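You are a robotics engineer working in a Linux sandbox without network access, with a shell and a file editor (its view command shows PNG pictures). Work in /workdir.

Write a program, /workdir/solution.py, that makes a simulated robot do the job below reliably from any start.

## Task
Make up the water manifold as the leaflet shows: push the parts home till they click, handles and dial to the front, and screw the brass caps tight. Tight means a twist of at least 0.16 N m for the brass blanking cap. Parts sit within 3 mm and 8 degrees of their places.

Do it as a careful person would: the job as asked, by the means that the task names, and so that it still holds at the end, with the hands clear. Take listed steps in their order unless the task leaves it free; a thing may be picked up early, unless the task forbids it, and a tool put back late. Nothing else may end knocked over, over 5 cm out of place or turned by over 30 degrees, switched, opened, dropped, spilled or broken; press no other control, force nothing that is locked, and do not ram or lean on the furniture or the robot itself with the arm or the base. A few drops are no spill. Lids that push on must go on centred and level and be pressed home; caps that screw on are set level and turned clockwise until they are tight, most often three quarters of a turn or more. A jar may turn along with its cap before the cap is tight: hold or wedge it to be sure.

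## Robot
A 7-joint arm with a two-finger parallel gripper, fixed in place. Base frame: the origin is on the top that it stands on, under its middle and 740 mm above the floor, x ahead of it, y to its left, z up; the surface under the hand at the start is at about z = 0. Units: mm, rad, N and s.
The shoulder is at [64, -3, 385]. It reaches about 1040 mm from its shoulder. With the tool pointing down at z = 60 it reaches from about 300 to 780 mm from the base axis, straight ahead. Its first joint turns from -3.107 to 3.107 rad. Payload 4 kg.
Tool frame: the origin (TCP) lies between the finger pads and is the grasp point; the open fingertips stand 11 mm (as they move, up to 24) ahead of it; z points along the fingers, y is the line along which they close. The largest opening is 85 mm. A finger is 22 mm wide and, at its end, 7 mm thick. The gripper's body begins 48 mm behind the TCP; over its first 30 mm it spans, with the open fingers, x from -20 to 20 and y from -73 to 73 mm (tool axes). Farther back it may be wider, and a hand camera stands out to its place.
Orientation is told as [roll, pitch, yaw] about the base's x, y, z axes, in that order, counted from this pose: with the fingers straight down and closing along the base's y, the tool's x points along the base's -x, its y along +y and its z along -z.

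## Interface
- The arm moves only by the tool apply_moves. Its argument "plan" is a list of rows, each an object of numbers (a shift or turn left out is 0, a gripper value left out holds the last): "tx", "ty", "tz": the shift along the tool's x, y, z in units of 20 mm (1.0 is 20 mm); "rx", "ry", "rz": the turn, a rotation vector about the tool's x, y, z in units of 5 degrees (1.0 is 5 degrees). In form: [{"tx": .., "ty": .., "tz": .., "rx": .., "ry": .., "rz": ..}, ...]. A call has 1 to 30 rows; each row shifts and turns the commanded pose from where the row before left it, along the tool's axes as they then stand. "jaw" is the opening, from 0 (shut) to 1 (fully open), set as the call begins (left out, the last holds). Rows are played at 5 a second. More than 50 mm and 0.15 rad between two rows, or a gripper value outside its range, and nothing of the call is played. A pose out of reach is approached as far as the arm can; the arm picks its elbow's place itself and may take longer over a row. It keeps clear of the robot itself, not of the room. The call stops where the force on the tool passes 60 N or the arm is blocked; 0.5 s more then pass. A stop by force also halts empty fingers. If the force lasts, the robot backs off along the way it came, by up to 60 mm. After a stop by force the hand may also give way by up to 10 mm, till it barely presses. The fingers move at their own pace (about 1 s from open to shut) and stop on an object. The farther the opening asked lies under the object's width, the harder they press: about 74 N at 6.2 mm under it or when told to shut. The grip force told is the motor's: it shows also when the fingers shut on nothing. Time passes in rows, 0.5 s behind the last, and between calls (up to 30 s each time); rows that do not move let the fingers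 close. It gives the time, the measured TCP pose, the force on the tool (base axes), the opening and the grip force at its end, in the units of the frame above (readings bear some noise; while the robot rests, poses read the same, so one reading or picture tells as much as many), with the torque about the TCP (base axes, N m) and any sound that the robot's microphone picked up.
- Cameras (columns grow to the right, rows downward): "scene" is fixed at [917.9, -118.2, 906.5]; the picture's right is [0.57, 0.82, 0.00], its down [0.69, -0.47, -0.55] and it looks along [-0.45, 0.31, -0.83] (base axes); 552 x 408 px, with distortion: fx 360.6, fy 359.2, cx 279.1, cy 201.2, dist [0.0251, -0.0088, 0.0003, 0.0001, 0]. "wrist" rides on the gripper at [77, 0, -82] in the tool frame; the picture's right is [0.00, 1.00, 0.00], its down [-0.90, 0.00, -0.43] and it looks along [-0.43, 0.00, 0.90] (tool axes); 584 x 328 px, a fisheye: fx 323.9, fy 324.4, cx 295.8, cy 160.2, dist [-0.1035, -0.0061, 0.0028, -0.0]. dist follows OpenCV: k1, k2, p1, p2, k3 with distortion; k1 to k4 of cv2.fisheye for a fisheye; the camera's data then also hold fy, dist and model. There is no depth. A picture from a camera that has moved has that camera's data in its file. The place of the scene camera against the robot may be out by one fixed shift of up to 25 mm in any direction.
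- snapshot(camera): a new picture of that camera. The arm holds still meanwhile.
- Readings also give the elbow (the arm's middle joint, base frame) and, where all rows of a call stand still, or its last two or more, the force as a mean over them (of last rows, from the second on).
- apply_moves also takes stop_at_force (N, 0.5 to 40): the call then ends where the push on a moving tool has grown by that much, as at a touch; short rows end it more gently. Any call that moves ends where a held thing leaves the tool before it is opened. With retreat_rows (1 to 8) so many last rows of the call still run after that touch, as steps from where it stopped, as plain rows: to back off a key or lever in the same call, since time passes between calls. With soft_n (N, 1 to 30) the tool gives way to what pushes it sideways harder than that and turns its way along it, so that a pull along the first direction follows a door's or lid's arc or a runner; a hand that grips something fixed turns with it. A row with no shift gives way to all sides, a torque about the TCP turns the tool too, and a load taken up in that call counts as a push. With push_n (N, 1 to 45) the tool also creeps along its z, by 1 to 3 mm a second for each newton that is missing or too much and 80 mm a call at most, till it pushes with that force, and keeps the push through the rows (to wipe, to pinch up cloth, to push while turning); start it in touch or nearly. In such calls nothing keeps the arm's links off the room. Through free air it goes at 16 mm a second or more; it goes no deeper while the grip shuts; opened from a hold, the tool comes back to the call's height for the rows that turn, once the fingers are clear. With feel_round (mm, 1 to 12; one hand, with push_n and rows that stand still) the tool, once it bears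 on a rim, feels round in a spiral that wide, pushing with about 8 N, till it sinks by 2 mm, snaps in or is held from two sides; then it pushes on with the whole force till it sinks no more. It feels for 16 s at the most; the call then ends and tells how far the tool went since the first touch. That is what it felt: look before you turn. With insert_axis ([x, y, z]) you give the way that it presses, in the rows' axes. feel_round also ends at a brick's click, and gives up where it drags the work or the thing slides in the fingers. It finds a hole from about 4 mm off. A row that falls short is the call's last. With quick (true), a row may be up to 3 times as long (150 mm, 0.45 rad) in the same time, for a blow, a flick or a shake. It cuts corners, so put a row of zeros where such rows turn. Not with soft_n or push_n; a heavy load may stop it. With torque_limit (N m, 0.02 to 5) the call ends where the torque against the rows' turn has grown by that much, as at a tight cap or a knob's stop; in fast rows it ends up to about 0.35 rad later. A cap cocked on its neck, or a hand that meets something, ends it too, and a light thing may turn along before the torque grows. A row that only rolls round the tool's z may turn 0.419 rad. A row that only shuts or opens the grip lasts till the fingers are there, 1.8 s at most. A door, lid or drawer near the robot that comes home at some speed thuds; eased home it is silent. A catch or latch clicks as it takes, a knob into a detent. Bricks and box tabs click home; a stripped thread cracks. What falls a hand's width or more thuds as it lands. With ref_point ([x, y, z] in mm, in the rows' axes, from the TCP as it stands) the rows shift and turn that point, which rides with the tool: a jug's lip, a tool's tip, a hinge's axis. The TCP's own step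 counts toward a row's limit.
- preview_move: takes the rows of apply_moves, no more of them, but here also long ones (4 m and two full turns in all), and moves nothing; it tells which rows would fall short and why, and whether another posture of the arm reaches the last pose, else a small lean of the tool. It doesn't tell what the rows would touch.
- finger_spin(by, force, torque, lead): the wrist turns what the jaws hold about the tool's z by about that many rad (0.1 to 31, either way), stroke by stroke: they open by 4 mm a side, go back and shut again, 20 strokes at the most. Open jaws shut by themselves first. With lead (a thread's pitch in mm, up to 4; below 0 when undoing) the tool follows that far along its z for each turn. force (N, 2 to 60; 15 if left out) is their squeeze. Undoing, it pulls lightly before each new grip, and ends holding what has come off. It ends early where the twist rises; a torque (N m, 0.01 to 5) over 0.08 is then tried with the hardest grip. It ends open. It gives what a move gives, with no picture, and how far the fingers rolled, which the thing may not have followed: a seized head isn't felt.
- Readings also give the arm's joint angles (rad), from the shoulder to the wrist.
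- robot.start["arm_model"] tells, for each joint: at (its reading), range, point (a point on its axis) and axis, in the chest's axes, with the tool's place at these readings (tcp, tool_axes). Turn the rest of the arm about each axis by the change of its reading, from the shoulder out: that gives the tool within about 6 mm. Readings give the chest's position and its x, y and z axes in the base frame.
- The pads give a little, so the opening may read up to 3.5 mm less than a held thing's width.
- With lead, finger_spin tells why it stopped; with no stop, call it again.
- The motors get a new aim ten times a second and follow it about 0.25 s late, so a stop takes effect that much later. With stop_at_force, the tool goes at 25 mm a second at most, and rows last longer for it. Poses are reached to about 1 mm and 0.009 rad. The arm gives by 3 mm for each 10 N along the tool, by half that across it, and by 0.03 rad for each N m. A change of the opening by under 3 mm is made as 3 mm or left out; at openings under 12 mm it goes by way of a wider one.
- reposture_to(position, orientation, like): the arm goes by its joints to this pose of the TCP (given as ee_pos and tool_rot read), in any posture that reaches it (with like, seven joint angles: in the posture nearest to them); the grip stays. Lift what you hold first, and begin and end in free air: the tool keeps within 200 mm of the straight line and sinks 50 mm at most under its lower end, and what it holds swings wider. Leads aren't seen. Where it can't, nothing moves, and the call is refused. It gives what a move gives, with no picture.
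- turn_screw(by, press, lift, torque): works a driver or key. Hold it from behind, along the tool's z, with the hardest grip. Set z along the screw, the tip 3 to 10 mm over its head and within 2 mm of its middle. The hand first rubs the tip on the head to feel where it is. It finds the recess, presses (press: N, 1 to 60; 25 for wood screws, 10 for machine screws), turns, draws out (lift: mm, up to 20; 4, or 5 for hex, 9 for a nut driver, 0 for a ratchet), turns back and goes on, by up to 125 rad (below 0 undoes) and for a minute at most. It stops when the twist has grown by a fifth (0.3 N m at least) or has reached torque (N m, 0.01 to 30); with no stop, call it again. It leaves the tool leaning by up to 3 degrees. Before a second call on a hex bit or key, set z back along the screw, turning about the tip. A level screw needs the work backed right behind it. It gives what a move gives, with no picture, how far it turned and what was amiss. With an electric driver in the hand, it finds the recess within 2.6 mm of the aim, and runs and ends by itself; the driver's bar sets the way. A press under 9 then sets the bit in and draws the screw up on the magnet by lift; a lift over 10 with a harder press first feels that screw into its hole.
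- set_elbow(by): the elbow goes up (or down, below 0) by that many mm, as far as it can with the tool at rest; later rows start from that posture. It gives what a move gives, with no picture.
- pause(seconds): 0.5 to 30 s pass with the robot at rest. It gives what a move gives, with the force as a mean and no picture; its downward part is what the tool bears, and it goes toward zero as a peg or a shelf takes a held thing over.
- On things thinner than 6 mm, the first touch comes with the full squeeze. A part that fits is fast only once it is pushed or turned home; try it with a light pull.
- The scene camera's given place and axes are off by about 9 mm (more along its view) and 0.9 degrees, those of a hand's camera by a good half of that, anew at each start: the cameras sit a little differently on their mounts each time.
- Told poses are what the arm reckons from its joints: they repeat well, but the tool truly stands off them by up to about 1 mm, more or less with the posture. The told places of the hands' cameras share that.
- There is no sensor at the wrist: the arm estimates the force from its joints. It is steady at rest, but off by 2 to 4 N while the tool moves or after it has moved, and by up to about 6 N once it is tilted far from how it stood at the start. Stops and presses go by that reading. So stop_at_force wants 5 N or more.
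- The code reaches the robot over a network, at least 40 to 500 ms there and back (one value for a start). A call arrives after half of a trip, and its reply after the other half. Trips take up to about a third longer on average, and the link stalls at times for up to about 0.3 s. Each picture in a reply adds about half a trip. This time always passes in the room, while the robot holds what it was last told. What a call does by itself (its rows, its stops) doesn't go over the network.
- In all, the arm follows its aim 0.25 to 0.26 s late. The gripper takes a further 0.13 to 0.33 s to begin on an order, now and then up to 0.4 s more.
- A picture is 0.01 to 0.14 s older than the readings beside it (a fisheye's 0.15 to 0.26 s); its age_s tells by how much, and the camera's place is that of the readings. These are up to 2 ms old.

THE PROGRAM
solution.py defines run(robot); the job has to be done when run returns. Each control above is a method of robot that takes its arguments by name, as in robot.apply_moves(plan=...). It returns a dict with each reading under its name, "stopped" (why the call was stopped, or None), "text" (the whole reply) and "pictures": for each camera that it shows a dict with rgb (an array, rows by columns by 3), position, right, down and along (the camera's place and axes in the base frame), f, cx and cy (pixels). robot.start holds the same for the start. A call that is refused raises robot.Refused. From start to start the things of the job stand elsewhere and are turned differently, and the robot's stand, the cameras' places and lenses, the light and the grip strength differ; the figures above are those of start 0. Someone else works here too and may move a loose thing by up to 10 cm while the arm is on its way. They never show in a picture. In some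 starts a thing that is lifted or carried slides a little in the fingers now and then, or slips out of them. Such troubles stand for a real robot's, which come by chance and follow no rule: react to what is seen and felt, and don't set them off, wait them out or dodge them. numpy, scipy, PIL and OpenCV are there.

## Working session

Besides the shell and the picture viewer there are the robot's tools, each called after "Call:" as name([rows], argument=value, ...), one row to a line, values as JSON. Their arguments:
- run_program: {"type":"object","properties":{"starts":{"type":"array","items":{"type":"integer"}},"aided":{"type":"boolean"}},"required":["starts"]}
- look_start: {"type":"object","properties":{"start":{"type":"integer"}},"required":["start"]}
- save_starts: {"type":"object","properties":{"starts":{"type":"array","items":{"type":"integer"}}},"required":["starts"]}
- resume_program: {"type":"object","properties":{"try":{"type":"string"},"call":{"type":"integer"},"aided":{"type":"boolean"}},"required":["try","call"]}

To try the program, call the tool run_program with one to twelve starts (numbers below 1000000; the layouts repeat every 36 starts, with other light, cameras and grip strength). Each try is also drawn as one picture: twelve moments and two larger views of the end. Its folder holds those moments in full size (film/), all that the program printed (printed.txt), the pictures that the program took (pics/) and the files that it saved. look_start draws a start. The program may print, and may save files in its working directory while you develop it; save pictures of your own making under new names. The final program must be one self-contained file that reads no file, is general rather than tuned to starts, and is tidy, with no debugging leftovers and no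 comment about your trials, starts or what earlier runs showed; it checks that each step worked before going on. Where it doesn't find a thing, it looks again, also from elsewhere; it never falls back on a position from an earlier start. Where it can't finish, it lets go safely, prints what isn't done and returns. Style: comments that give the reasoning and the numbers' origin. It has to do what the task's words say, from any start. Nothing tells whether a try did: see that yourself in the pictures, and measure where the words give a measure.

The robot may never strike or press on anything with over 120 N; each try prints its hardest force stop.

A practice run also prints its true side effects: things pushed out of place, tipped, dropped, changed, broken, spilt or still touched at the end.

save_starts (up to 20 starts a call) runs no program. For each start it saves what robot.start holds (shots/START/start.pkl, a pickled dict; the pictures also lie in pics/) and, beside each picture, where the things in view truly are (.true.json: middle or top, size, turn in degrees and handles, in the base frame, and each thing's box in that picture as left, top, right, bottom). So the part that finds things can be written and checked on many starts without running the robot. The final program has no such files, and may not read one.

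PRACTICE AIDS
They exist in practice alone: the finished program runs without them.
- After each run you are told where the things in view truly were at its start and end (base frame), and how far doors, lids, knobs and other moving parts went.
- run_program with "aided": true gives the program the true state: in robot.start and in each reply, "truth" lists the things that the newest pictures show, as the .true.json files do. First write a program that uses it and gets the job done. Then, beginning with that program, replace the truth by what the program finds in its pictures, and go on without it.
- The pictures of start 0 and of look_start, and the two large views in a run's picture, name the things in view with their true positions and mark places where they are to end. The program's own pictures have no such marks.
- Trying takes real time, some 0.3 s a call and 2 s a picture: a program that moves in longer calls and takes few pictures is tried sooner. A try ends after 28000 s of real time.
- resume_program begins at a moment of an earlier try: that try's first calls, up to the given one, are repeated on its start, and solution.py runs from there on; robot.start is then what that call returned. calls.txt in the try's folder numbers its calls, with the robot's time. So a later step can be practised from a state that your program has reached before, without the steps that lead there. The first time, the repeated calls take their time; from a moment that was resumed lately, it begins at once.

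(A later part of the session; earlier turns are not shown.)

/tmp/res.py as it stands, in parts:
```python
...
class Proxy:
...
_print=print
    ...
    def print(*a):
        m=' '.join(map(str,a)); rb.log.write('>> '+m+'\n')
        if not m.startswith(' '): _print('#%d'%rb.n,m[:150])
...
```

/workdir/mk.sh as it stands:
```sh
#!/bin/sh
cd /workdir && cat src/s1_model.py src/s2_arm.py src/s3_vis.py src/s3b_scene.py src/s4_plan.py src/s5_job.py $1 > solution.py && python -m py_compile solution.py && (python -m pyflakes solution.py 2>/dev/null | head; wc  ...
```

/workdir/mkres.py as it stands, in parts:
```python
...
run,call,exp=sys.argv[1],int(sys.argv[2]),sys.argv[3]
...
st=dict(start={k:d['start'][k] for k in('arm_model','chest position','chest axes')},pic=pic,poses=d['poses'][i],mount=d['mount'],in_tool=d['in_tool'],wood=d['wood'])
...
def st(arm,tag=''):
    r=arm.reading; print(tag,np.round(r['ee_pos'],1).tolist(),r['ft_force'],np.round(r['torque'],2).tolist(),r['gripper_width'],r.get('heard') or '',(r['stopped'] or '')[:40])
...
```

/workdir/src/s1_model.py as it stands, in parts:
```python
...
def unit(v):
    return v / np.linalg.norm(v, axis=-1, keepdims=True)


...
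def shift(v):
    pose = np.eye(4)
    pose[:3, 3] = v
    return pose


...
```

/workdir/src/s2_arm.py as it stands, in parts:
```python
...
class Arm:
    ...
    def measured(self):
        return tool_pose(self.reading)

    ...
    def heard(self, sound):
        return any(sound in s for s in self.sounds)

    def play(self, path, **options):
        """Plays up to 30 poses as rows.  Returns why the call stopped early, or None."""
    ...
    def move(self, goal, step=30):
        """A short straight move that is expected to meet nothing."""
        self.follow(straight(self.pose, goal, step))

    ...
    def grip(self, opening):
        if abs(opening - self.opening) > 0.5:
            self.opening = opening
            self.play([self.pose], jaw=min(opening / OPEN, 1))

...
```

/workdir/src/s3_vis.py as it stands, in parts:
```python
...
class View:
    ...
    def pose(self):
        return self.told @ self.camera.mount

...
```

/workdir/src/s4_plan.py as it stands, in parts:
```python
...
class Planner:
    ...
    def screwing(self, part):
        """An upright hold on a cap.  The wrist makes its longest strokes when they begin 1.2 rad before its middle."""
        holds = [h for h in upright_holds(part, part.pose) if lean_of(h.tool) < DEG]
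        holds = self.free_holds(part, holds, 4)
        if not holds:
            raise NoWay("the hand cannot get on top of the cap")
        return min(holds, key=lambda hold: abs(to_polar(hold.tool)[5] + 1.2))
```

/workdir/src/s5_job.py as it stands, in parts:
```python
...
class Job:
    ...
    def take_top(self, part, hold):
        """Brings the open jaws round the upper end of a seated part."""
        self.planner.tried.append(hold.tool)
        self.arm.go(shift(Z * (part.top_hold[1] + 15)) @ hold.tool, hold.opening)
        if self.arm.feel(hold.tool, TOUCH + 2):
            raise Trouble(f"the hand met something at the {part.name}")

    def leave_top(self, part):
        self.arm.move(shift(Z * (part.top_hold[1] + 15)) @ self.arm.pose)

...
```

Call:
resume_program(try="runs/033_start36", call=306)

```text
start 36: the program ran to its end; ended at 712 s after 9 calls; force stops 0; side effects: none; picture: runs/034_start36/film.png
truly, at the start (base frame, mm): long copper pipe middle [80.0, 298.0, 54.0], turned 0.0 degrees; short copper pipe middle [224.0, 298.0, 39.0], turned 0.0 degrees; long copper pipe middle [128.0, 298.0, 54.0], turned 0.0 degrees; short copper pipe middle [176.0, 298.0, 39.0], turned 0.0 degrees; blue service valve middle [865.0, 140.0, 14.0], turned 128.0 degrees; red service valve middle [595.0, 397.0, 14.0], turned 78.0 degrees; green service valve middle [640.0, 94.0, 14.0], turned 176.0 degrees; brass blanking cap middle [621.0, 214.0, 9.0], turned 72.0 degrees; brass blanking cap middle [715.0, 202.0, 9.0], turned -107.0 degrees; brass blanking cap middle [736.0, 292.0, 9.0], turned -119.0 degrees; straight coupler middle [315.0, 359.0, 13.0], turned 130.0 degrees; test gauge middle [179.0, 182.0, 12.0], turned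 -95.0 degrees; manifold leaflet middle [322.0, 519.0, 133.0], turned -7.0 degrees
truly, at the end (base frame, mm): long copper pipe middle [321.0, 213.0, 97.0], turned -50.0 degrees; short copper pipe middle [519.0, 213.0, 82.0], turned -36.0 degrees; long copper pipe middle [453.0, 213.0, 97.0], turned -54.0 degrees; blue service valve middle [321.0, 206.0, 153.0], turned 0.0 degrees; red service valve middle [387.0, 206.0, 123.0], turned 0.0 degrees; green service valve middle [453.0, 206.0, 153.0], turned 0.0 degrees; brass blanking cap middle [621.0, 214.0, 9.0], turned 72.0 degrees; brass blanking cap middle [715.0, 202.0, 9.0], turned -107.0 degrees; brass blanking cap middle [387.0, 213.0, 161.0], turned -106.0 degrees; straight coupler middle [519.0, 213.0, 117.0], turned 91.0 degrees; test gauge middle [179.0, 182.0, 12.0], turned -95.0 degrees; manifold leaflet middle [322.0, 519.0, 133.0], turned -7.0 degrees
#306 seat [387.5 213.  152. ] yaw 105
#306 a [386.7, 214.7, 180.7] [-1.0, 0.7, 0.4] [-0.13, -0.07, 0.24] 51.6  
#307 shut [387.1, 214.8, 180.9] [-0.2, 1.4, 1.0] [-0.21, -0.1, 0.19] 32.0  
#308 y0.4 [387.1, 214.8, 180.9] [-0.4, 1.5, 0.8] [-0.22, -0.09, 0.22] 32.0  
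#309 y0.8 [387.1, 214.8, 180.9] [-0.9, 1.2, 0.7] [-0.19, -0.09, 0.21] 32.0  
#310 y1.2 [387.1, 214.7, 180.7] [-2.7, -0.3, 1.2] [-0.23, -0.02, 0.2] 32.0  
#311 y1.6 [387.1, 214.7, 180.7] [-3.1, -0.5, 1.1] [-0.2, -0.04, 0.2] 32.0  
#312 y2.0 [387.1, 214.7, 180.7] [-2.9, -0.4, 1.1] [-0.24, 0.0, 0.2] 32.0  
#313 y2.4 [388.1, 214.8, 180.8] [-3.7, 0.0, 0.8] [-0.21, 0.11, 0.17] 32.0 pop 
#314 open [389.0, 215.5, 180.7] [-0.8, 1.1, 0.0] [-0.2, -0.08, 0.17] 49.6 snap 
#314 DONE t=712 cpu=1 pics=0
```

```bash
cd /workdir && cat > e1.py <<'EOF'
def ramp(arm,d,n,tag):
    arm.sounds.clear(); p0=arm.measured[:3,3]; f0=arm.force; out=[]
    for k in range(n):
        arm.play([shift(d)@arm.pose]*2); u=unit(d)
        out.append('%.1f:%.1f'%((arm.measured[:3,3]-p0)@u,(arm.force-f0)@u))
        if arm.heard('pop'): break
    print(tag,arm.sounds,' '.join(out[-9:]),'n',k+1,'F',(arm.force-f0).round(1))
def exp(job,rb):
    arm=job.arm; cap=job.parts[8]; home=arm.pose
    side=arm.pose[:3,1]*[1,1,0]
    arm.grip(0); ramp(arm,-Z*1.5,4,'push'); ramp(arm,side*.4,20,'side with push'); arm.grip(50); st(arm,'open')
    arm.move(shift(Z*40)@home)
    for part in (job.parts[4],job.parts[6]):
        hold=job.planner.screwing(part); job.take_top(part,hold); side=arm.pose[:3,1]*[1,1,0]
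        arm.grip(0); st(arm,'shut')
        if part is job.parts[4]:
            ramp(arm,side*.5,20,'side valve'); arm.grip(44); st(arm,'open'); arm.move(hold.tool); arm.grip(0)
            ramp(arm,-side*.5,20,'side valve -'); arm.grip(44); st(arm,'open'); 
        else:
            ramp(arm,Z*1,22,'pull valve'); arm.grip(44); st(arm,'open')
        job.leave_top(part)
EOF
python mkres.py 033_start36 306 e1.py >/dev/null
```

```text
(no output)
```

Call:
resume_program(try="runs/033_start36", call=306)

```text
start 36: the program ran to its end; ended at 792 s after 62 calls; force stops 0; side effects: none; picture: runs/035_start36/film.png
truly, at the start (base frame, mm): long copper pipe middle [80.0, 298.0, 54.0], turned 0.0 degrees; short copper pipe middle [224.0, 298.0, 39.0], turned 0.0 degrees; long copper pipe middle [128.0, 298.0, 54.0], turned 0.0 degrees; short copper pipe middle [176.0, 298.0, 39.0], turned 0.0 degrees; blue service valve middle [865.0, 140.0, 14.0], turned 128.0 degrees; red service valve middle [595.0, 397.0, 14.0], turned 78.0 degrees; green service valve middle [640.0, 94.0, 14.0], turned 176.0 degrees; brass blanking cap middle [621.0, 214.0, 9.0], turned 72.0 degrees; brass blanking cap middle [715.0, 202.0, 9.0], turned -107.0 degrees; brass blanking cap middle [736.0, 292.0, 9.0], turned -119.0 degrees; straight coupler middle [315.0, 359.0, 13.0], turned 130.0 degrees; test gauge middle [179.0, 182.0, 12.0], turned -95.0 degrees; manifold leaflet middle [322.0, 519.0, 133.0], turned -7.0 degrees
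truly, at the end (base frame, mm): long copper pipe middle [321.0, 213.0, 97.0], turned -50.0 degrees; short copper pipe middle [519.0, 213.0, 82.0], turned -36.0 degrees; long copper pipe middle [453.0, 213.0, 97.0], turned -54.0 degrees; blue service valve middle [321.0, 206.0, 153.0], turned 1.0 degrees; red service valve middle [387.0, 206.0, 123.0], turned 0.0 degrees; green service valve middle [453.0, 206.0, 154.0], turned 1.0 degrees; brass blanking cap middle [621.0, 214.0, 9.0], turned 72.0 degrees; brass blanking cap middle [715.0, 202.0, 9.0], turned -107.0 degrees; brass blanking cap middle [387.0, 213.0, 161.0], turned -106.0 degrees; straight coupler middle [519.0, 213.0, 117.0], turned 91.0 degrees; test gauge middle [179.0, 182.0, 12.0], turned -95.0 degrees; manifold leaflet middle [322.0, 519.0, 133.0], turned -7.0 degrees
#311 push [] 0.0:-2.2 0.1:-6.9 0.1:-9.2 0.1:-13.7 n 4 F [-3.  -2.  13.7]
#317 side with push ['pop'] 0.0:-0.0 0.0:-0.0 -0.1:-1.3 -0.1:-1.5 -0.1:-1.3 0.5:-1.9 n 6 F [-2.1  0.4  0.4]
#318 open [387.7, 215.0, 180.5] [-1.2, 1.2, 0.0] [-0.26, -0.08, 0.19] 49.6 snap 
#323 shut [321.4, 213.2, 201.2] [-0.9, 0.5, 1.4] [-0.15, -0.12, 0.29] 24.8  
#343 side valve [] 0.4:-11.6 0.4:-9.7 0.5:-9.6 0.5:-10.5 0.6:-13.2 0.6:-12.7 0.6:-13.5 0.5:-17.1 0.5:-16.3 n 20 F [-16.   -3.3   1.1]
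#344 open [321.8, 213.4, 201.0] [-1.2, 0.8, -0.5] [-0.21, -0.11, 0.11] 44.4  
#354 side valve - ['pop'] 0.0:0.1 0.1:-2.2 0.1:-2.2 0.1:-3.7 0.1:-3.9 0.1:-5.5 0.1:-5.0 1.5:-5.3 n 8 F [ 5.6 -0.3 -0.7]
#355 open [320.1, 212.8, 201.7] [-1.1, 0.9, -0.4] [-0.19, -0.09, 0.07] 44.4 snap 
#359 shut [453.6, 212.1, 201.7] [-1.1, 2.2, 0.4] [-0.36, -0.09, 0.36] 24.8  
#365 pull valve ['pop'] 0.0:-2.6 0.0:-6.4 0.0:-9.6 0.0:-12.8 0.0:-15.2 9.3:-2.2 n 6 F [-1.1 -1.4 -2.2]
#366 open [453.3, 211.7, 207.3] [-1.1, 0.6, -1.0] [-0.01, -0.07, 0.22] 44.4  
#367 DONE t=792 cpu=1 pics=0
```

```bash
cd /workdir
cat > e1.py <<'EOF'
def exp(job,rb):
    arm=job.arm; cap=job.parts[8]
    for k in range(5):
        arm.call("finger_spin",by=5,force=2,torque=.28,lead=2); st(arm,'%.1f t%.0f g%.0f'%(arm.reading['fingers rolled'],arm.reading['t'],arm.reading['grasp_force']))
        if k==0: _print(arm.reading['text'][:900])
        if arm.reading['stopped']: break
EOF
python mkres.py 033_start36 306 e1.py >/dev/null
```

```text
(no output)
```

Call:
resume_program(try="runs/033_start36", call=306)

```text
start 36: the program ran to its end; ended at 706 s after 2 calls; force stops 0; side effects: wm cap2 is still touched; picture: runs/036_start36/film.png
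truly, at the start (base frame, mm): long copper pipe middle [80.0, 298.0, 54.0], turned 0.0 degrees; short copper pipe middle [224.0, 298.0, 39.0], turned 0.0 degrees; long copper pipe middle [128.0, 298.0, 54.0], turned 0.0 degrees; short copper pipe middle [176.0, 298.0, 39.0], turned 0.0 degrees; blue service valve middle [865.0, 140.0, 14.0], turned 128.0 degrees; red service valve middle [595.0, 397.0, 14.0], turned 78.0 degrees; green service valve middle [640.0, 94.0, 14.0], turned 176.0 degrees; brass blanking cap middle [621.0, 214.0, 9.0], turned 72.0 degrees; brass blanking cap middle [715.0, 202.0, 9.0], turned -107.0 degrees; brass blanking cap middle [736.0, 292.0, 9.0], turned -119.0 degrees; straight coupler middle [315.0, 359.0, 13.0], turned 130.0 degrees; test gauge middle [179.0, 182.0, 12.0], turned -95.0 degrees; manifold leaflet middle [322.0, 519.0, 133.0], turned -7.0 degrees
truly, at the end (base frame, mm): long copper pipe middle [321.0, 213.0, 97.0], turned -50.0 degrees; short copper pipe middle [519.0, 213.0, 82.0], turned -36.0 degrees; long copper pipe middle [453.0, 213.0, 97.0], turned -54.0 degrees; short copper pipe middle [387.0, 213.0, 82.0], turned -10.0 degrees; blue service valve middle [321.0, 206.0, 153.0], turned 0.0 degrees; red service valve middle [384.0, 207.0, 123.0], turned -18.0 degrees; green service valve middle [453.0, 206.0, 153.0], turned 0.0 degrees; brass blanking cap middle [621.0, 214.0, 9.0], turned 72.0 degrees; brass blanking cap middle [715.0, 202.0, 9.0], turned -107.0 degrees; brass blanking cap middle [386.0, 213.0, 160.0], turned -166.0 degrees; straight coupler middle [519.0, 213.0, 117.0], turned 91.0 degrees; test gauge middle [179.0, 182.0, 12.0], turned -95.0 degrees; manifold leaflet middle [322.0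, 519.0, 133.0], turned -7.0 degrees
#307 1.0 t706 g58 [388.2, 214.6, 180.5] [-0.5, 0.9, 2.3] [-0.2, -0.12, 0.11] 32.0 pop it has come off its thread and is still 
t: 705.8
ee_pos: [388.2, 214.6, 180.5]
tool_rot: [0.0, -0.002, -2.353]
ft_force: [-0.5, 0.9, 2.3]
torque: [-0.2, -0.12, 0.11]
gripper_width: 32.0
grasp_force: 57.7
joint angles: [0.941, 0.564, 0.511, 2.018, -0.435, 0.668, 0.639]
elbow: [198.9, 180.1, 739.1]
chest position: [0.1, -0.0, 384.8]
chest axes: [[1.0, 0.0, 0.0], [0.0, 1.0, 0.0], [0.0, 0.0, 1.0]]
heard: pop
fingers rolled: 1.047
strokes: 1
stopped: it has come off its thread and is still held
#307 DONE t=706 cpu=1 pics=0
```

```bash
cd /workdir && for s in 38 50 46 39; do echo == $s; grep -a -B1 -E '^#.*finger_spin' runs/033_start$s/log.txt | grep -a '^#' | sed "s/{[^}]*}//" | cut -c1-135 | head -8; done; grep -l finger_spin runs/02*/solution.py; ls runs | head -30 | tr '\n' ' '
```

```text
== 38
#381 761.8 set_elbow  p=[213.2, 313.6, 181.8] F=[-0.7, 0.5, -0.6] w=52.4 q=[0.8, 0.5, -0.4, 2.1, 0.4, 0.6, 0.9]  OUT OF REACH
#382 787.3 finger_spin  p=[214.1, 313.3, 179.7] F=[0.6, 0.6, -1.3] w=47.6 q=[1.7, 0.6, 0.8, 2.2, -0.7, 0.7, -2.9]  
#383 833.8 finger_spin  p=[213.6, 313.2, 177.9] F=[0.7, 0.4, -0.5] w=47.6 q=[1.4, 0.5, 0.4, 2.2, -0.4, 0.5, -1.8]  
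#384 877.4 finger_spin  p=[213.5, 312.5, 176.2] F=[0.2, 0.7, -1.7] w=46.8 q=[1.2, 0.5, 0.1, 2.2, -0.1, 0.5, -0.9]  the twist at the wri
#444 983.8 set_elbow  p=[213.6, 380.0, 211.5] F=[1.0, -0.1, -0.6] w=52.4 q=[0.9, 0.5, -0.4, 1.9, 0.3, 0.8, 0.9]  OUT OF REACH
#445 990.7 finger_spin  p=[214.6, 379.6, 211.0] F=[-0.1, -0.2, -0.2] w=31.6 q=[1.3, 0.5, 0.2, 1.9, -0.1, 0.7, -0.8] pop it has come off
#475 1033.8 set_elbow  p=[213.5, 378.9, 210.0] F=[0.2, 0.4, -0.6] w=52.4 q=[0.9, 0.5, -0.4, 1.9, 0.3, 0.7, 0.9]  OUT OF REACH
#476 1069.7 finger_spin  p=[213.6, 378.5, 211.5] F=[0.4, 0.3, 0.3] w=47.2 q=[1.2, 0.5, -0.0, 1.9, 0.0, 0.7, -0.5]  
== 50
#359 742.8 set_elbow  p=[352.1, -51.1, 181.2] F=[-1.6, -1.2, 0.6] w=52.7 q=[-0.4, 0.4, -0.3, 2.3, 0.3, 0.5, 0.9]  OUT OF REACH
#360 769.5 finger_spin  p=[353.6, -52.0, 179.5] F=[-0.4, -0.3, 0.7] w=47.3 q=[0.6, 0.6, 1.1, 2.3, -0.9, 0.7, -2.7]  
#361 816.7 finger_spin  p=[353.9, -52.1, 176.6] F=[-1.6, -1.4, -0.2] w=47.3 q=[0.3, 0.5, 0.7, 2.3, -0.6, 0.6, -1.5]  
#362 860.5 finger_spin  p=[353.6, -52.2, 175.7] F=[0.5, -1.1, 1.5] w=47.3 q=[0.1, 0.4, 0.3, 2.3, -0.3, 0.5, -0.5]  the twist at the wri
#393 925.2 set_elbow  p=[308.7, -5.2, 210.5] F=[-1.7, -2.2, 0.3] w=52.7 q=[-0.2, 0.2, -0.2, 2.4, 0.1, 0.5, 1.2]  OUT OF REACH
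#394 928.4 finger_spin  p=[308.1, -5.1, 211.6] F=[-0.8, -1.6, -1.0] w=0.0 q=[-0.2, 0.2, -0.2, 2.4, 0.1, 0.5, 1.2]  the jaws are shut, a
== 46
#312 619.6 set_elbow  p=[372.2, 70.6, 182.1] F=[0.7, -2.8, -1.6] w=52.4 q=[-0.1, 0.5, -0.4, 2.2, 0.3, 0.5, 0.7]  OUT OF REACH
#313 645.6 finger_spin  p=[372.1, 70.5, 179.9] F=[0.9, -2.2, -0.1] w=47.2 q=[0.9, 0.6, 1.0, 2.3, -0.8, 0.7, -2.9]  
#314 677.7 finger_spin  p=[372.5, 71.1, 178.2] F=[1.5, -1.4, -1.8] w=31.2 q=[1.0, 0.6, 1.1, 2.3, -0.9, 0.8, -3.0] pop it has come off i
#481 954.8 set_elbow  p=[371.1, 70.8, 177.1] F=[2.4, -0.5, -0.1] w=52.0 q=[0.2, 0.4, -0.1, 2.2, 0.1, 0.5, 1.0]  OUT OF REACH
#482 958.5 finger_spin  p=[372.2, 70.5, 177.7] F=[1.6, -1.8, -1.5] w=31.2 q=[0.2, 0.4, -0.1, 2.2, 0.1, 0.5, 1.0] pop it has come off it
#511 999.1 set_elbow  p=[371.3, 71.2, 177.6] F=[-0.3, -2.3, -1.2] w=52.0 q=[0.1, 0.4, -0.1, 2.2, 0.1, 0.5, 1.0]  OUT OF REACH
#512 1025.5 finger_spin  p=[372.0, 70.4, 175.2] F=[1.1, -0.4, 0.0] w=47.2 q=[1.0, 0.7, 1.1, 2.3, -0.9, 0.8, -2.8]  
#513 1043.9 finger_spin  p=[371.8, 70.9, 174.8] F=[-0.3, -1.5, -2.5] w=31.2 q=[1.0, 0.7, 1.1, 2.3, -0.9, 0.8, -2.9] pop it has come off
== 39
#393 881.3 set_elbow  p=[463.8, 237.3, 181.1] F=[1.7, 1.0, -0.1] w=52.1 q=[0.5, 0.7, -0.1, 1.7, 0.0, 0.8, 1.3]  OUT OF REACH
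#394 908.0 finger_spin  p=[463.5, 237.1, 178.5] F=[0.6, 0.9, -0.9] w=47.2 q=[1.1, 0.8, 1.0, 1.8, -0.8, 1.0, -2.8]  
#395 926.2 finger_spin  p=[463.6, 236.8, 177.5] F=[1.3, 1.3, -0.1] w=31.1 q=[1.0, 0.8, 0.8, 1.8, -0.7, 0.9, -2.4] pop it has come off i
#491 1113.6 set_elbow  p=[462.3, 236.8, 176.4] F=[0.5, 0.4, 0.6] w=52.1 q=[0.5, 0.7, 0.0, 1.8, -0.0, 0.7, 1.3]  OUT OF REACH
#492 1139.7 finger_spin  p=[462.8, 237.0, 176.4] F=[0.2, -0.4, -0.7] w=46.9 q=[1.1, 0.8, 1.0, 1.8, -0.8, 1.0, -2.9]  
#493 1187.2 finger_spin  p=[462.2, 237.0, 176.6] F=[0.9, 0.7, -0.8] w=46.9 q=[0.9, 0.7, 0.5, 1.8, -0.5, 0.8, -1.7]  
#494 1235.4 finger_spin  p=[463.2, 236.1, 176.8] F=[0.0, 0.7, 0.1] w=46.9 q=[0.6, 0.7, 0.1, 1.8, -0.1, 0.7, -0.6]  
#495 1271.9 finger_spin  p=[463.2, 236.8, 176.4] F=[0.9, 0.2, 0.5] w=46.9 q=[0.9, 0.7, 0.6, 1.8, -0.5, 0.8, -2.0]  
runs/026_start72/solution.py
runs/027_start37/solution.py
runs/027_start41/solution.py
runs/027_start44/solution.py
002_start1 004_start0 005_start0 006_start0 007_start4 008_start0 009_start0 010_start0 011_start0 012_start0 013_start36 014_start36 015_start36 016_start36 017_start36 018_start36 019_start36 020_start36 021_start36 022_start108 022_start72 023_start72 024_start72 025_start72 026_start72 027_start37 027_start41 027_start44 028_start37 028_start41 
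```

```bash
cd /workdir && ls && wc -l src/* && cat mk.sh lg.sh
```

```text
__pycache__
base1.py
build.sh
cam0.py
dev.py
e1.py
kin0.py
lg.sh
lib0.py
m0.npy
mk.sh
mkres.py
pics
runs
sheet.py
shots
solution.py
src
start0
t1.py
t10.py
t11.py
t12.py
t13.py
t14.py
t15.py
t16.py
t17.py
t18.py
t19.py
t2.py
t20.py
t21.py
t22.py
t23.py
t24.py
t25.py
t26.py
t27.py
t3.py
t30.py
t31.py
t32.py
t33.py
t4.py
t5.py
t6.py
t7.py
t8.py
t9.py
tab.py
truth
v
vis0.py
   52 src/d_gather.py
   31 src/d_proxy.py
   32 src/d_truth.py
   42 src/d_wrap.py
  353 src/s1_model.py
  312 src/s2_arm.py
  377 src/s3_vis.py
  207 src/s3b_scene.py
  227 src/s4_plan.py
  297 src/s5_job.py
 1930 total
#!/bin/sh
cd /workdir && cat src/s1_model.py src/s2_arm.py src/s3_vis.py src/s3b_scene.py src/s4_plan.py src/s5_job.py $1 > solution.py && python -m py_compile solution.py && (python -m pyflakes solution.py 2>/dev/null | head; wc -l solution.py)
#!/bin/sh
# the program's own prints of runs
for d in /workdir/runs/$1*; do echo "== $d"; grep -a '^>>' $d/log.txt | cut -c4-${2:-170}; done
```

```bash
cd /workdir && cat src/s5_job.py
```

```text
# ---------------------------------------------------------------------------- the job

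TIGHT = 0.28            # N m: well over the 0.16 that is asked for
CAP_SET, CAP_TRAVEL = 5, 7      # a cap set on a valve overlaps its thread by 5, and screws down 7 more
FRONT_TOLERANCE = 4 * DEG       # 8 degrees are allowed; a look is good to about 1


def kit():
    """The parts in the leaflet's order, each with its port's place and the height of its foot."""
    pipes = [pipe("long pipe", 96), pipe("short pipe", 66), pipe("long pipe", 96), pipe("short pipe", 66)]
    fittings = [valve("blue"), valve("red"), valve("green"), coupler()]
    ends = [cap(), cap(), cap(), gauge()]
    for x, lower, middle, upper in zip(PORTS, pipes, fittings, ends):
        lower.place = x, PORT_FLOOR
        middle.place = x, PORT_FLOOR + lower.length - SOCKET_DEPTH
        upper.place = x, middle.place[1] + middle.length - (CAP_SET if upper.kind == "cap" else SOCKET_DEPTH)
        upper.base = middle
    # The red valve is the lowest, so its cap goes on while its neighbours leave the most room.
    return pipes + fittings + [ends[1], ends[0], ends[2], ends[3]]


class Job:
    def __init__(self, robot):
        self.parts = kit()
        self.scene = Scene(robot, self.parts)
        self.arm, self.camera = self.scene.arm, self.scene.camera
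        self.planner = Planner(self.arm)
        self.held = None            # the part in the hand, and the hold with which it was taken
        self.done = []
        self.doubtful = set()       # the ports on which a click has failed to come

    def run(self):
        self.persist(self.scene.survey)
        for part in self.parts:
            part.seat = self.scene.manifold.pose @ shift([part.place[0], 0, part.place[1]]) @ turn(-Z * np.pi / 2)
        for part in self.parts:
            self.persist(self.mount, part)
            self.done.append(part)
            self.planner.tried.clear()

    def persist(self, step, *arguments):
        """Tries a step until it works.  Every try begins with an empty hand and a new look."""
        for tries_left in reversed(range(7)):
            try:
                return step(*arguments)
            except Trouble as trouble:
                print("trouble:", trouble)
                self.recover()
                if not tries_left:
                    raise

    def mount(self, part):
        for _ in range(4):
            if not part.seated:
                self.bring(part)
        if not part.seated:
            raise Trouble(f"the {part.name} is still not within the hand's reach")
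        if part.kind == "cap":
            self.screw(part)
        else:
            self.secure(part, part)

    # ------------------------------------------------------------------------ carrying

    def bring(self, part):
        """Sets the part loosely on its seat or, if it lies awkwardly for that, on a better spot."""
        scene, planner = self.scene, self.planner
        scene.inspect(part)
        start = self.arm.pose, self.arm.angles
        # A part that reaches into a fixture in the model really leans on it, at a slant that is not known.
        leans = part.pose[2, 2] < 0.5 and gaps([scene.manifold, scene.rack], carry(part.pose, part.skin), 1).min() < -3
        for margin in (7, 2.5):
            plan = not leans and planner.fitting(part, part.pose, part.seat, start, margin)
            if plan:
                self.pick(part, plan[0])
                return self.insert(plan[1])
            plan = planner.resting(part, part.seat, scene.manifold.pose, start, margin)
            if plan:
                self.pick(part, plan[0])
                return self.set_down(plan[1])
        raise Trouble(f"the hand finds no hold on the {part.name}")

    def pick(self, part, hold):
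        arm = self.arm
        self.planner.tried.append(hold.tool)
        arm.go(hold.hover, hold.opening)
        if not self.scene.bears_out(part, self.camera.shoot()):
            part.pose = None
            raise Trouble(f"the {part.name} is no longer where it was")
        # The fingertips may well meet the bench at the very end.
        if arm.feel(hold.tool, TOUCH + 2) and np.linalg.norm(difference(arm.measured, hold.tool)[0]) > 4:
            arm.move(hold.hover)
            raise Trouble(f"the hand met something on its way to the {part.name}")
        arm.grip(0)
        if abs(arm.width - hold.width + 1) > 4:
            width = arm.width
            arm.grip(hold.opening)
            arm.move(hold.hover)
            raise Trouble(f"the jaws closed to {width:.0f} mm, which is not the {part.name}")
        hold.tool, hold.width = arm.pose, arm.width
        self.held, part.pose = (part, hold), None
        arm.load = carry(np.linalg.inv(hold.tool) @ hold.part_pose, part.skin)
        if arm.feel(shift(Z * 30) @ hold.tool, 25):
            raise Trouble(f"the {part.name} is caught")

    def carry_to(self, placed):
        """Carries the held part to above a pose.  Returns the tool pose that puts it there."""
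        part, hold = self.held
        goal = hold.tool_for(placed)
        self.planner.tried.append(goal)
        self.arm.go(shift(Z * ABOVE) @ goal)
        if self.arm.width < hold.width - 4:
            raise Trouble(f"the {part.name} has slipped out")
        return goal

    def release(self, placed):
        arm = self.arm
        part, hold = self.held
        arm.grip(min(hold.width + 13, OPEN))
        self.held, arm.load, part.pose = None, None, placed
        arm.move(shift(Z * 60) @ arm.pose)

    def set_down(self, placed):
        goal = self.carry_to(placed)
        self.arm.feel(shift(Z * 4) @ goal, TOUCH) or self.arm.feel(shift(-Z * 8) @ goal, TOUCH, step=2)
        self.release(placed)

    def insert(self, placed):
        """Lowers the held part into its socket, or a cap onto its thread, and lets go."""
        arm = self.arm
        part = self.held[0]
        goal = self.carry_to(placed)
        arm.sounds.clear()
        # A push fit slides freely up to its last millimetre, so it is let go short of that; a cap is set down.
        overlap, end = (CAP_SET, -3) if part.kind == "cap" else (23, 7)

        def height():
            return arm.measured[2, 3] - goal[2, 3]

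        if part.kind == "cap":
            touched = arm.feel(shift(Z * 9) @ goal, TOUCH) or arm.feel(shift(Z * end) @ goal, TOUCH - 1, step=1.5)
        else:
            touched = arm.feel(shift(Z * end) @ goal, TOUCH, step=3)
        print(f"  insert {part.name}: touched {touched} at {height():.1f} F {arm.force}")
        if touched and height() > 0.62 * overlap:
            arm.play([arm.pose] * 5, push_n=10, feel_round=6, insert_axis=(-arm.pose[2, :3]).tolist())
            print("  feel_round", arm.reading["stopped"], (arm.measured - goal)[:3, 3].round(1))
            arm.pose = arm.measured
            if height() > 0.62 * overlap:
                arm.move(shift(Z * 30) @ arm.pose)
                raise Trouble(f"the {part.name} does not go onto its seat")
        part.seated = True
        self.release(placed.copy())

    def recover(self):
        """Leaves the hand empty and in free air.  A part that it still holds is put back where it was."""
        arm = self.arm
        arm.pose = arm.measured
        if self.held:
            part, hold = self.held
            try:
                if arm.width > hold.width - 4 and arm.opening == 0:
                    arm.raise_elbow()
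                    self.set_down(hold.part_pose)
            except Trouble as trouble:
                print("trouble:", trouble)
        if self.held:
            self.held, arm.load = None, None
            arm.grip(min(hold.width + 13, OPEN))
        if arm.pose[2, 3] < 280:
            arm.play(straight(arm.pose, shift(Z * 50) @ arm.pose, 25))
        arm.raise_elbow()

    # ------------------------------------------------------------------------ making fast

    def take_top(self, part, hold):
        """Brings the open jaws round the upper end of a seated part."""
        self.planner.tried.append(hold.tool)
        self.arm.go(shift(Z * (part.top_hold[1] + 15)) @ hold.tool, hold.opening)
        if self.arm.feel(hold.tool, TOUCH + 2):
            raise Trouble(f"the hand met something at the {part.name}")

    def leave_top(self, part):
        self.arm.move(shift(Z * (part.top_hold[1] + 15)) @ self.arm.pose)

    def secure(self, part, top):
        """Turns a seated part to the front and presses it home, both by way of the part on top (or itself)."""
        if part.has_front:
            self.turn_to_front(part, top)
        self.press(top)
        if part.has_front and abs(self.scene.measure_front(part)) > 1.5 * FRONT_TOLERANCE:
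            raise Trouble(f"the {part.name} has turned under the push")

    def turn_to_front(self, part, top):
        arm = self.arm
        for _ in range(6):
            error = self.scene.measure_front(part)
            if abs(error) < FRONT_TOLERANCE:
                return
            hold, path = self.planner.turning(top, -error)
            self.take_top(top, hold)
            arm.grip(hold.width - 4)
            print("  width", arm.width)
            arm.follow(path)
            arm.grip(hold.opening)
            self.leave_top(top)
        raise Trouble(f"the {part.name} does not turn to the front")

    def touch(self, part):
        """Sets the shut fingertips on a seated part.  Returns the tool pose at which they should have met it."""
        arm = self.arm
        tool = self.planner.pressing(part)
        self.planner.tried.append(tool)
        arm.go(shift(Z * 32) @ tool, 0)
        if not (arm.feel(shift(Z * 6) @ tool, TOUCH) or arm.feel(shift(-Z * 9) @ tool, TOUCH, step=2)):
            part.pose, part.seated = None, False
            raise Trouble(f"the {part.name} is not on its seat")
        return tool

    def press(self, part):
        """Pushes on the part's upper end until it clicks.  Where a joint has come apart, it pushes its hardest."""
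        arm = self.arm
        tool = self.touch(part)
        idle, log = arm.force, []
        in_doubt = arm.heard("pop") or part.place[0] in self.doubtful
        while (in_doubt or not arm.heard("snap")) and arm.force[2] < FIRM - 2:
            height = arm.measured[2, 3] - tool[2, 3]
            if not -4 < height < 12 or arm.pose[2, 3] < tool[2, 3] - 35:
                break
            # The arm gives sideways under a push; following the side force keeps the push straight.
            step = min(9, FIRM - arm.force[2]) * SPRING
            aside = ((arm.force - idle) * [0.08, 0.08, 0]).clip(-0.7, 0.7)
            if arm.play([shift(aside - Z * step) @ arm.pose] * 2):
                break
            log.append(f"{arm.measured[2, 3] - tool[2, 3]:.1f}/{arm.force.round().astype(int).tolist()}")
        height, clicked = arm.measured[2, 3] - tool[2, 3], arm.heard("snap")
        print(f"  press {part.name}: lean {lean_of(tool) / DEG:.0f}", log[:1], log[-2:], (arm.measured - tool)[:2, 3].round(1), arm.sounds)
        arm.move(shift(Z * 32) @ tool, step=12)
        if abs(height) > 3.5:
            raise Trouble(f"the {part.name} stands {height:.0f} mm off its height")
        if not clicked and not in_doubt:
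            self.doubtful.add(part.place[0])
            raise Trouble(f"the {part.name} has not clicked")
        arm.sounds.clear()

    def spin(self, cap):
        """Turns a cap that sits on its valve.  Tells whether the twist rose to TIGHT."""
        arm = self.arm
        self.take_top(cap, self.planner.screwing(cap))
        arm.raise_elbow()
        # From where it is set down a cap takes 22 rad; the rest is a margin.
        for _ in range(4):
            height = arm.measured[2, 3]
            stopped = arm.call("finger_spin", by=8, force=15, torque=TIGHT, lead=2) or ""
            arm.pose, arm.opening = arm.measured, arm.width
            cap.pose[2, 3] = max(cap.pose[2, 3] + arm.measured[2, 3] - height, cap.seat[2, 3] - CAP_TRAVEL)
            print(f"  spin {arm.reading['fingers rolled']} dz {arm.measured[2, 3] - height:.1f} F {arm.force} {stopped} {arm.sounds}")
            if stopped or arm.heard("pop"):
                break
        arm.grip(cap.top_hold[0] + 16)
        self.leave_top(cap)
        if "hold nothing" in stopped:
            cap.pose, cap.seated = None, False
            raise Trouble("the cap is not on its valve")
        return "torque asked for" in stopped

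    def screw(self, cap):
        """Screws a cap tight.  Its valve may come loose meanwhile; it is then turned back and pressed home again."""
        for _ in range(5):
            if self.arm.heard("pop"):
                self.secure(cap.base, cap)
            tight = self.spin(cap)
            if abs(self.scene.measure_front(cap.base)) > 1.5 * FRONT_TOLERANCE:
                self.arm.sounds.append("pop")
            if tight and not self.arm.heard("pop"):
                break
        else:
            raise Trouble("the cap does not get tight")
        # The twist also rises at a cap that is cocked on its thread, but that one stands higher.
        tool = self.touch(cap)
        cap.pose[2, 3] += self.arm.measured[2, 3] - tool[2, 3]
        self.arm.move(shift(Z * 32) @ tool, step=12)
        print(f"  cap height {cap.pose[2, 3] - cap.seat[2, 3]:.1f}")
        if cap.pose[2, 3] > cap.seat[2, 3] - CAP_TRAVEL + 3:
            raise Trouble("the cap is stuck high on its thread")


def run(robot):
    job = Job(robot)
    try:
        job.run()
    except Trouble:
        print("not done:", ", ".join(part.name for part in job.parts if part not in job.done))
    else:
        print("the manifold is made up")
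```

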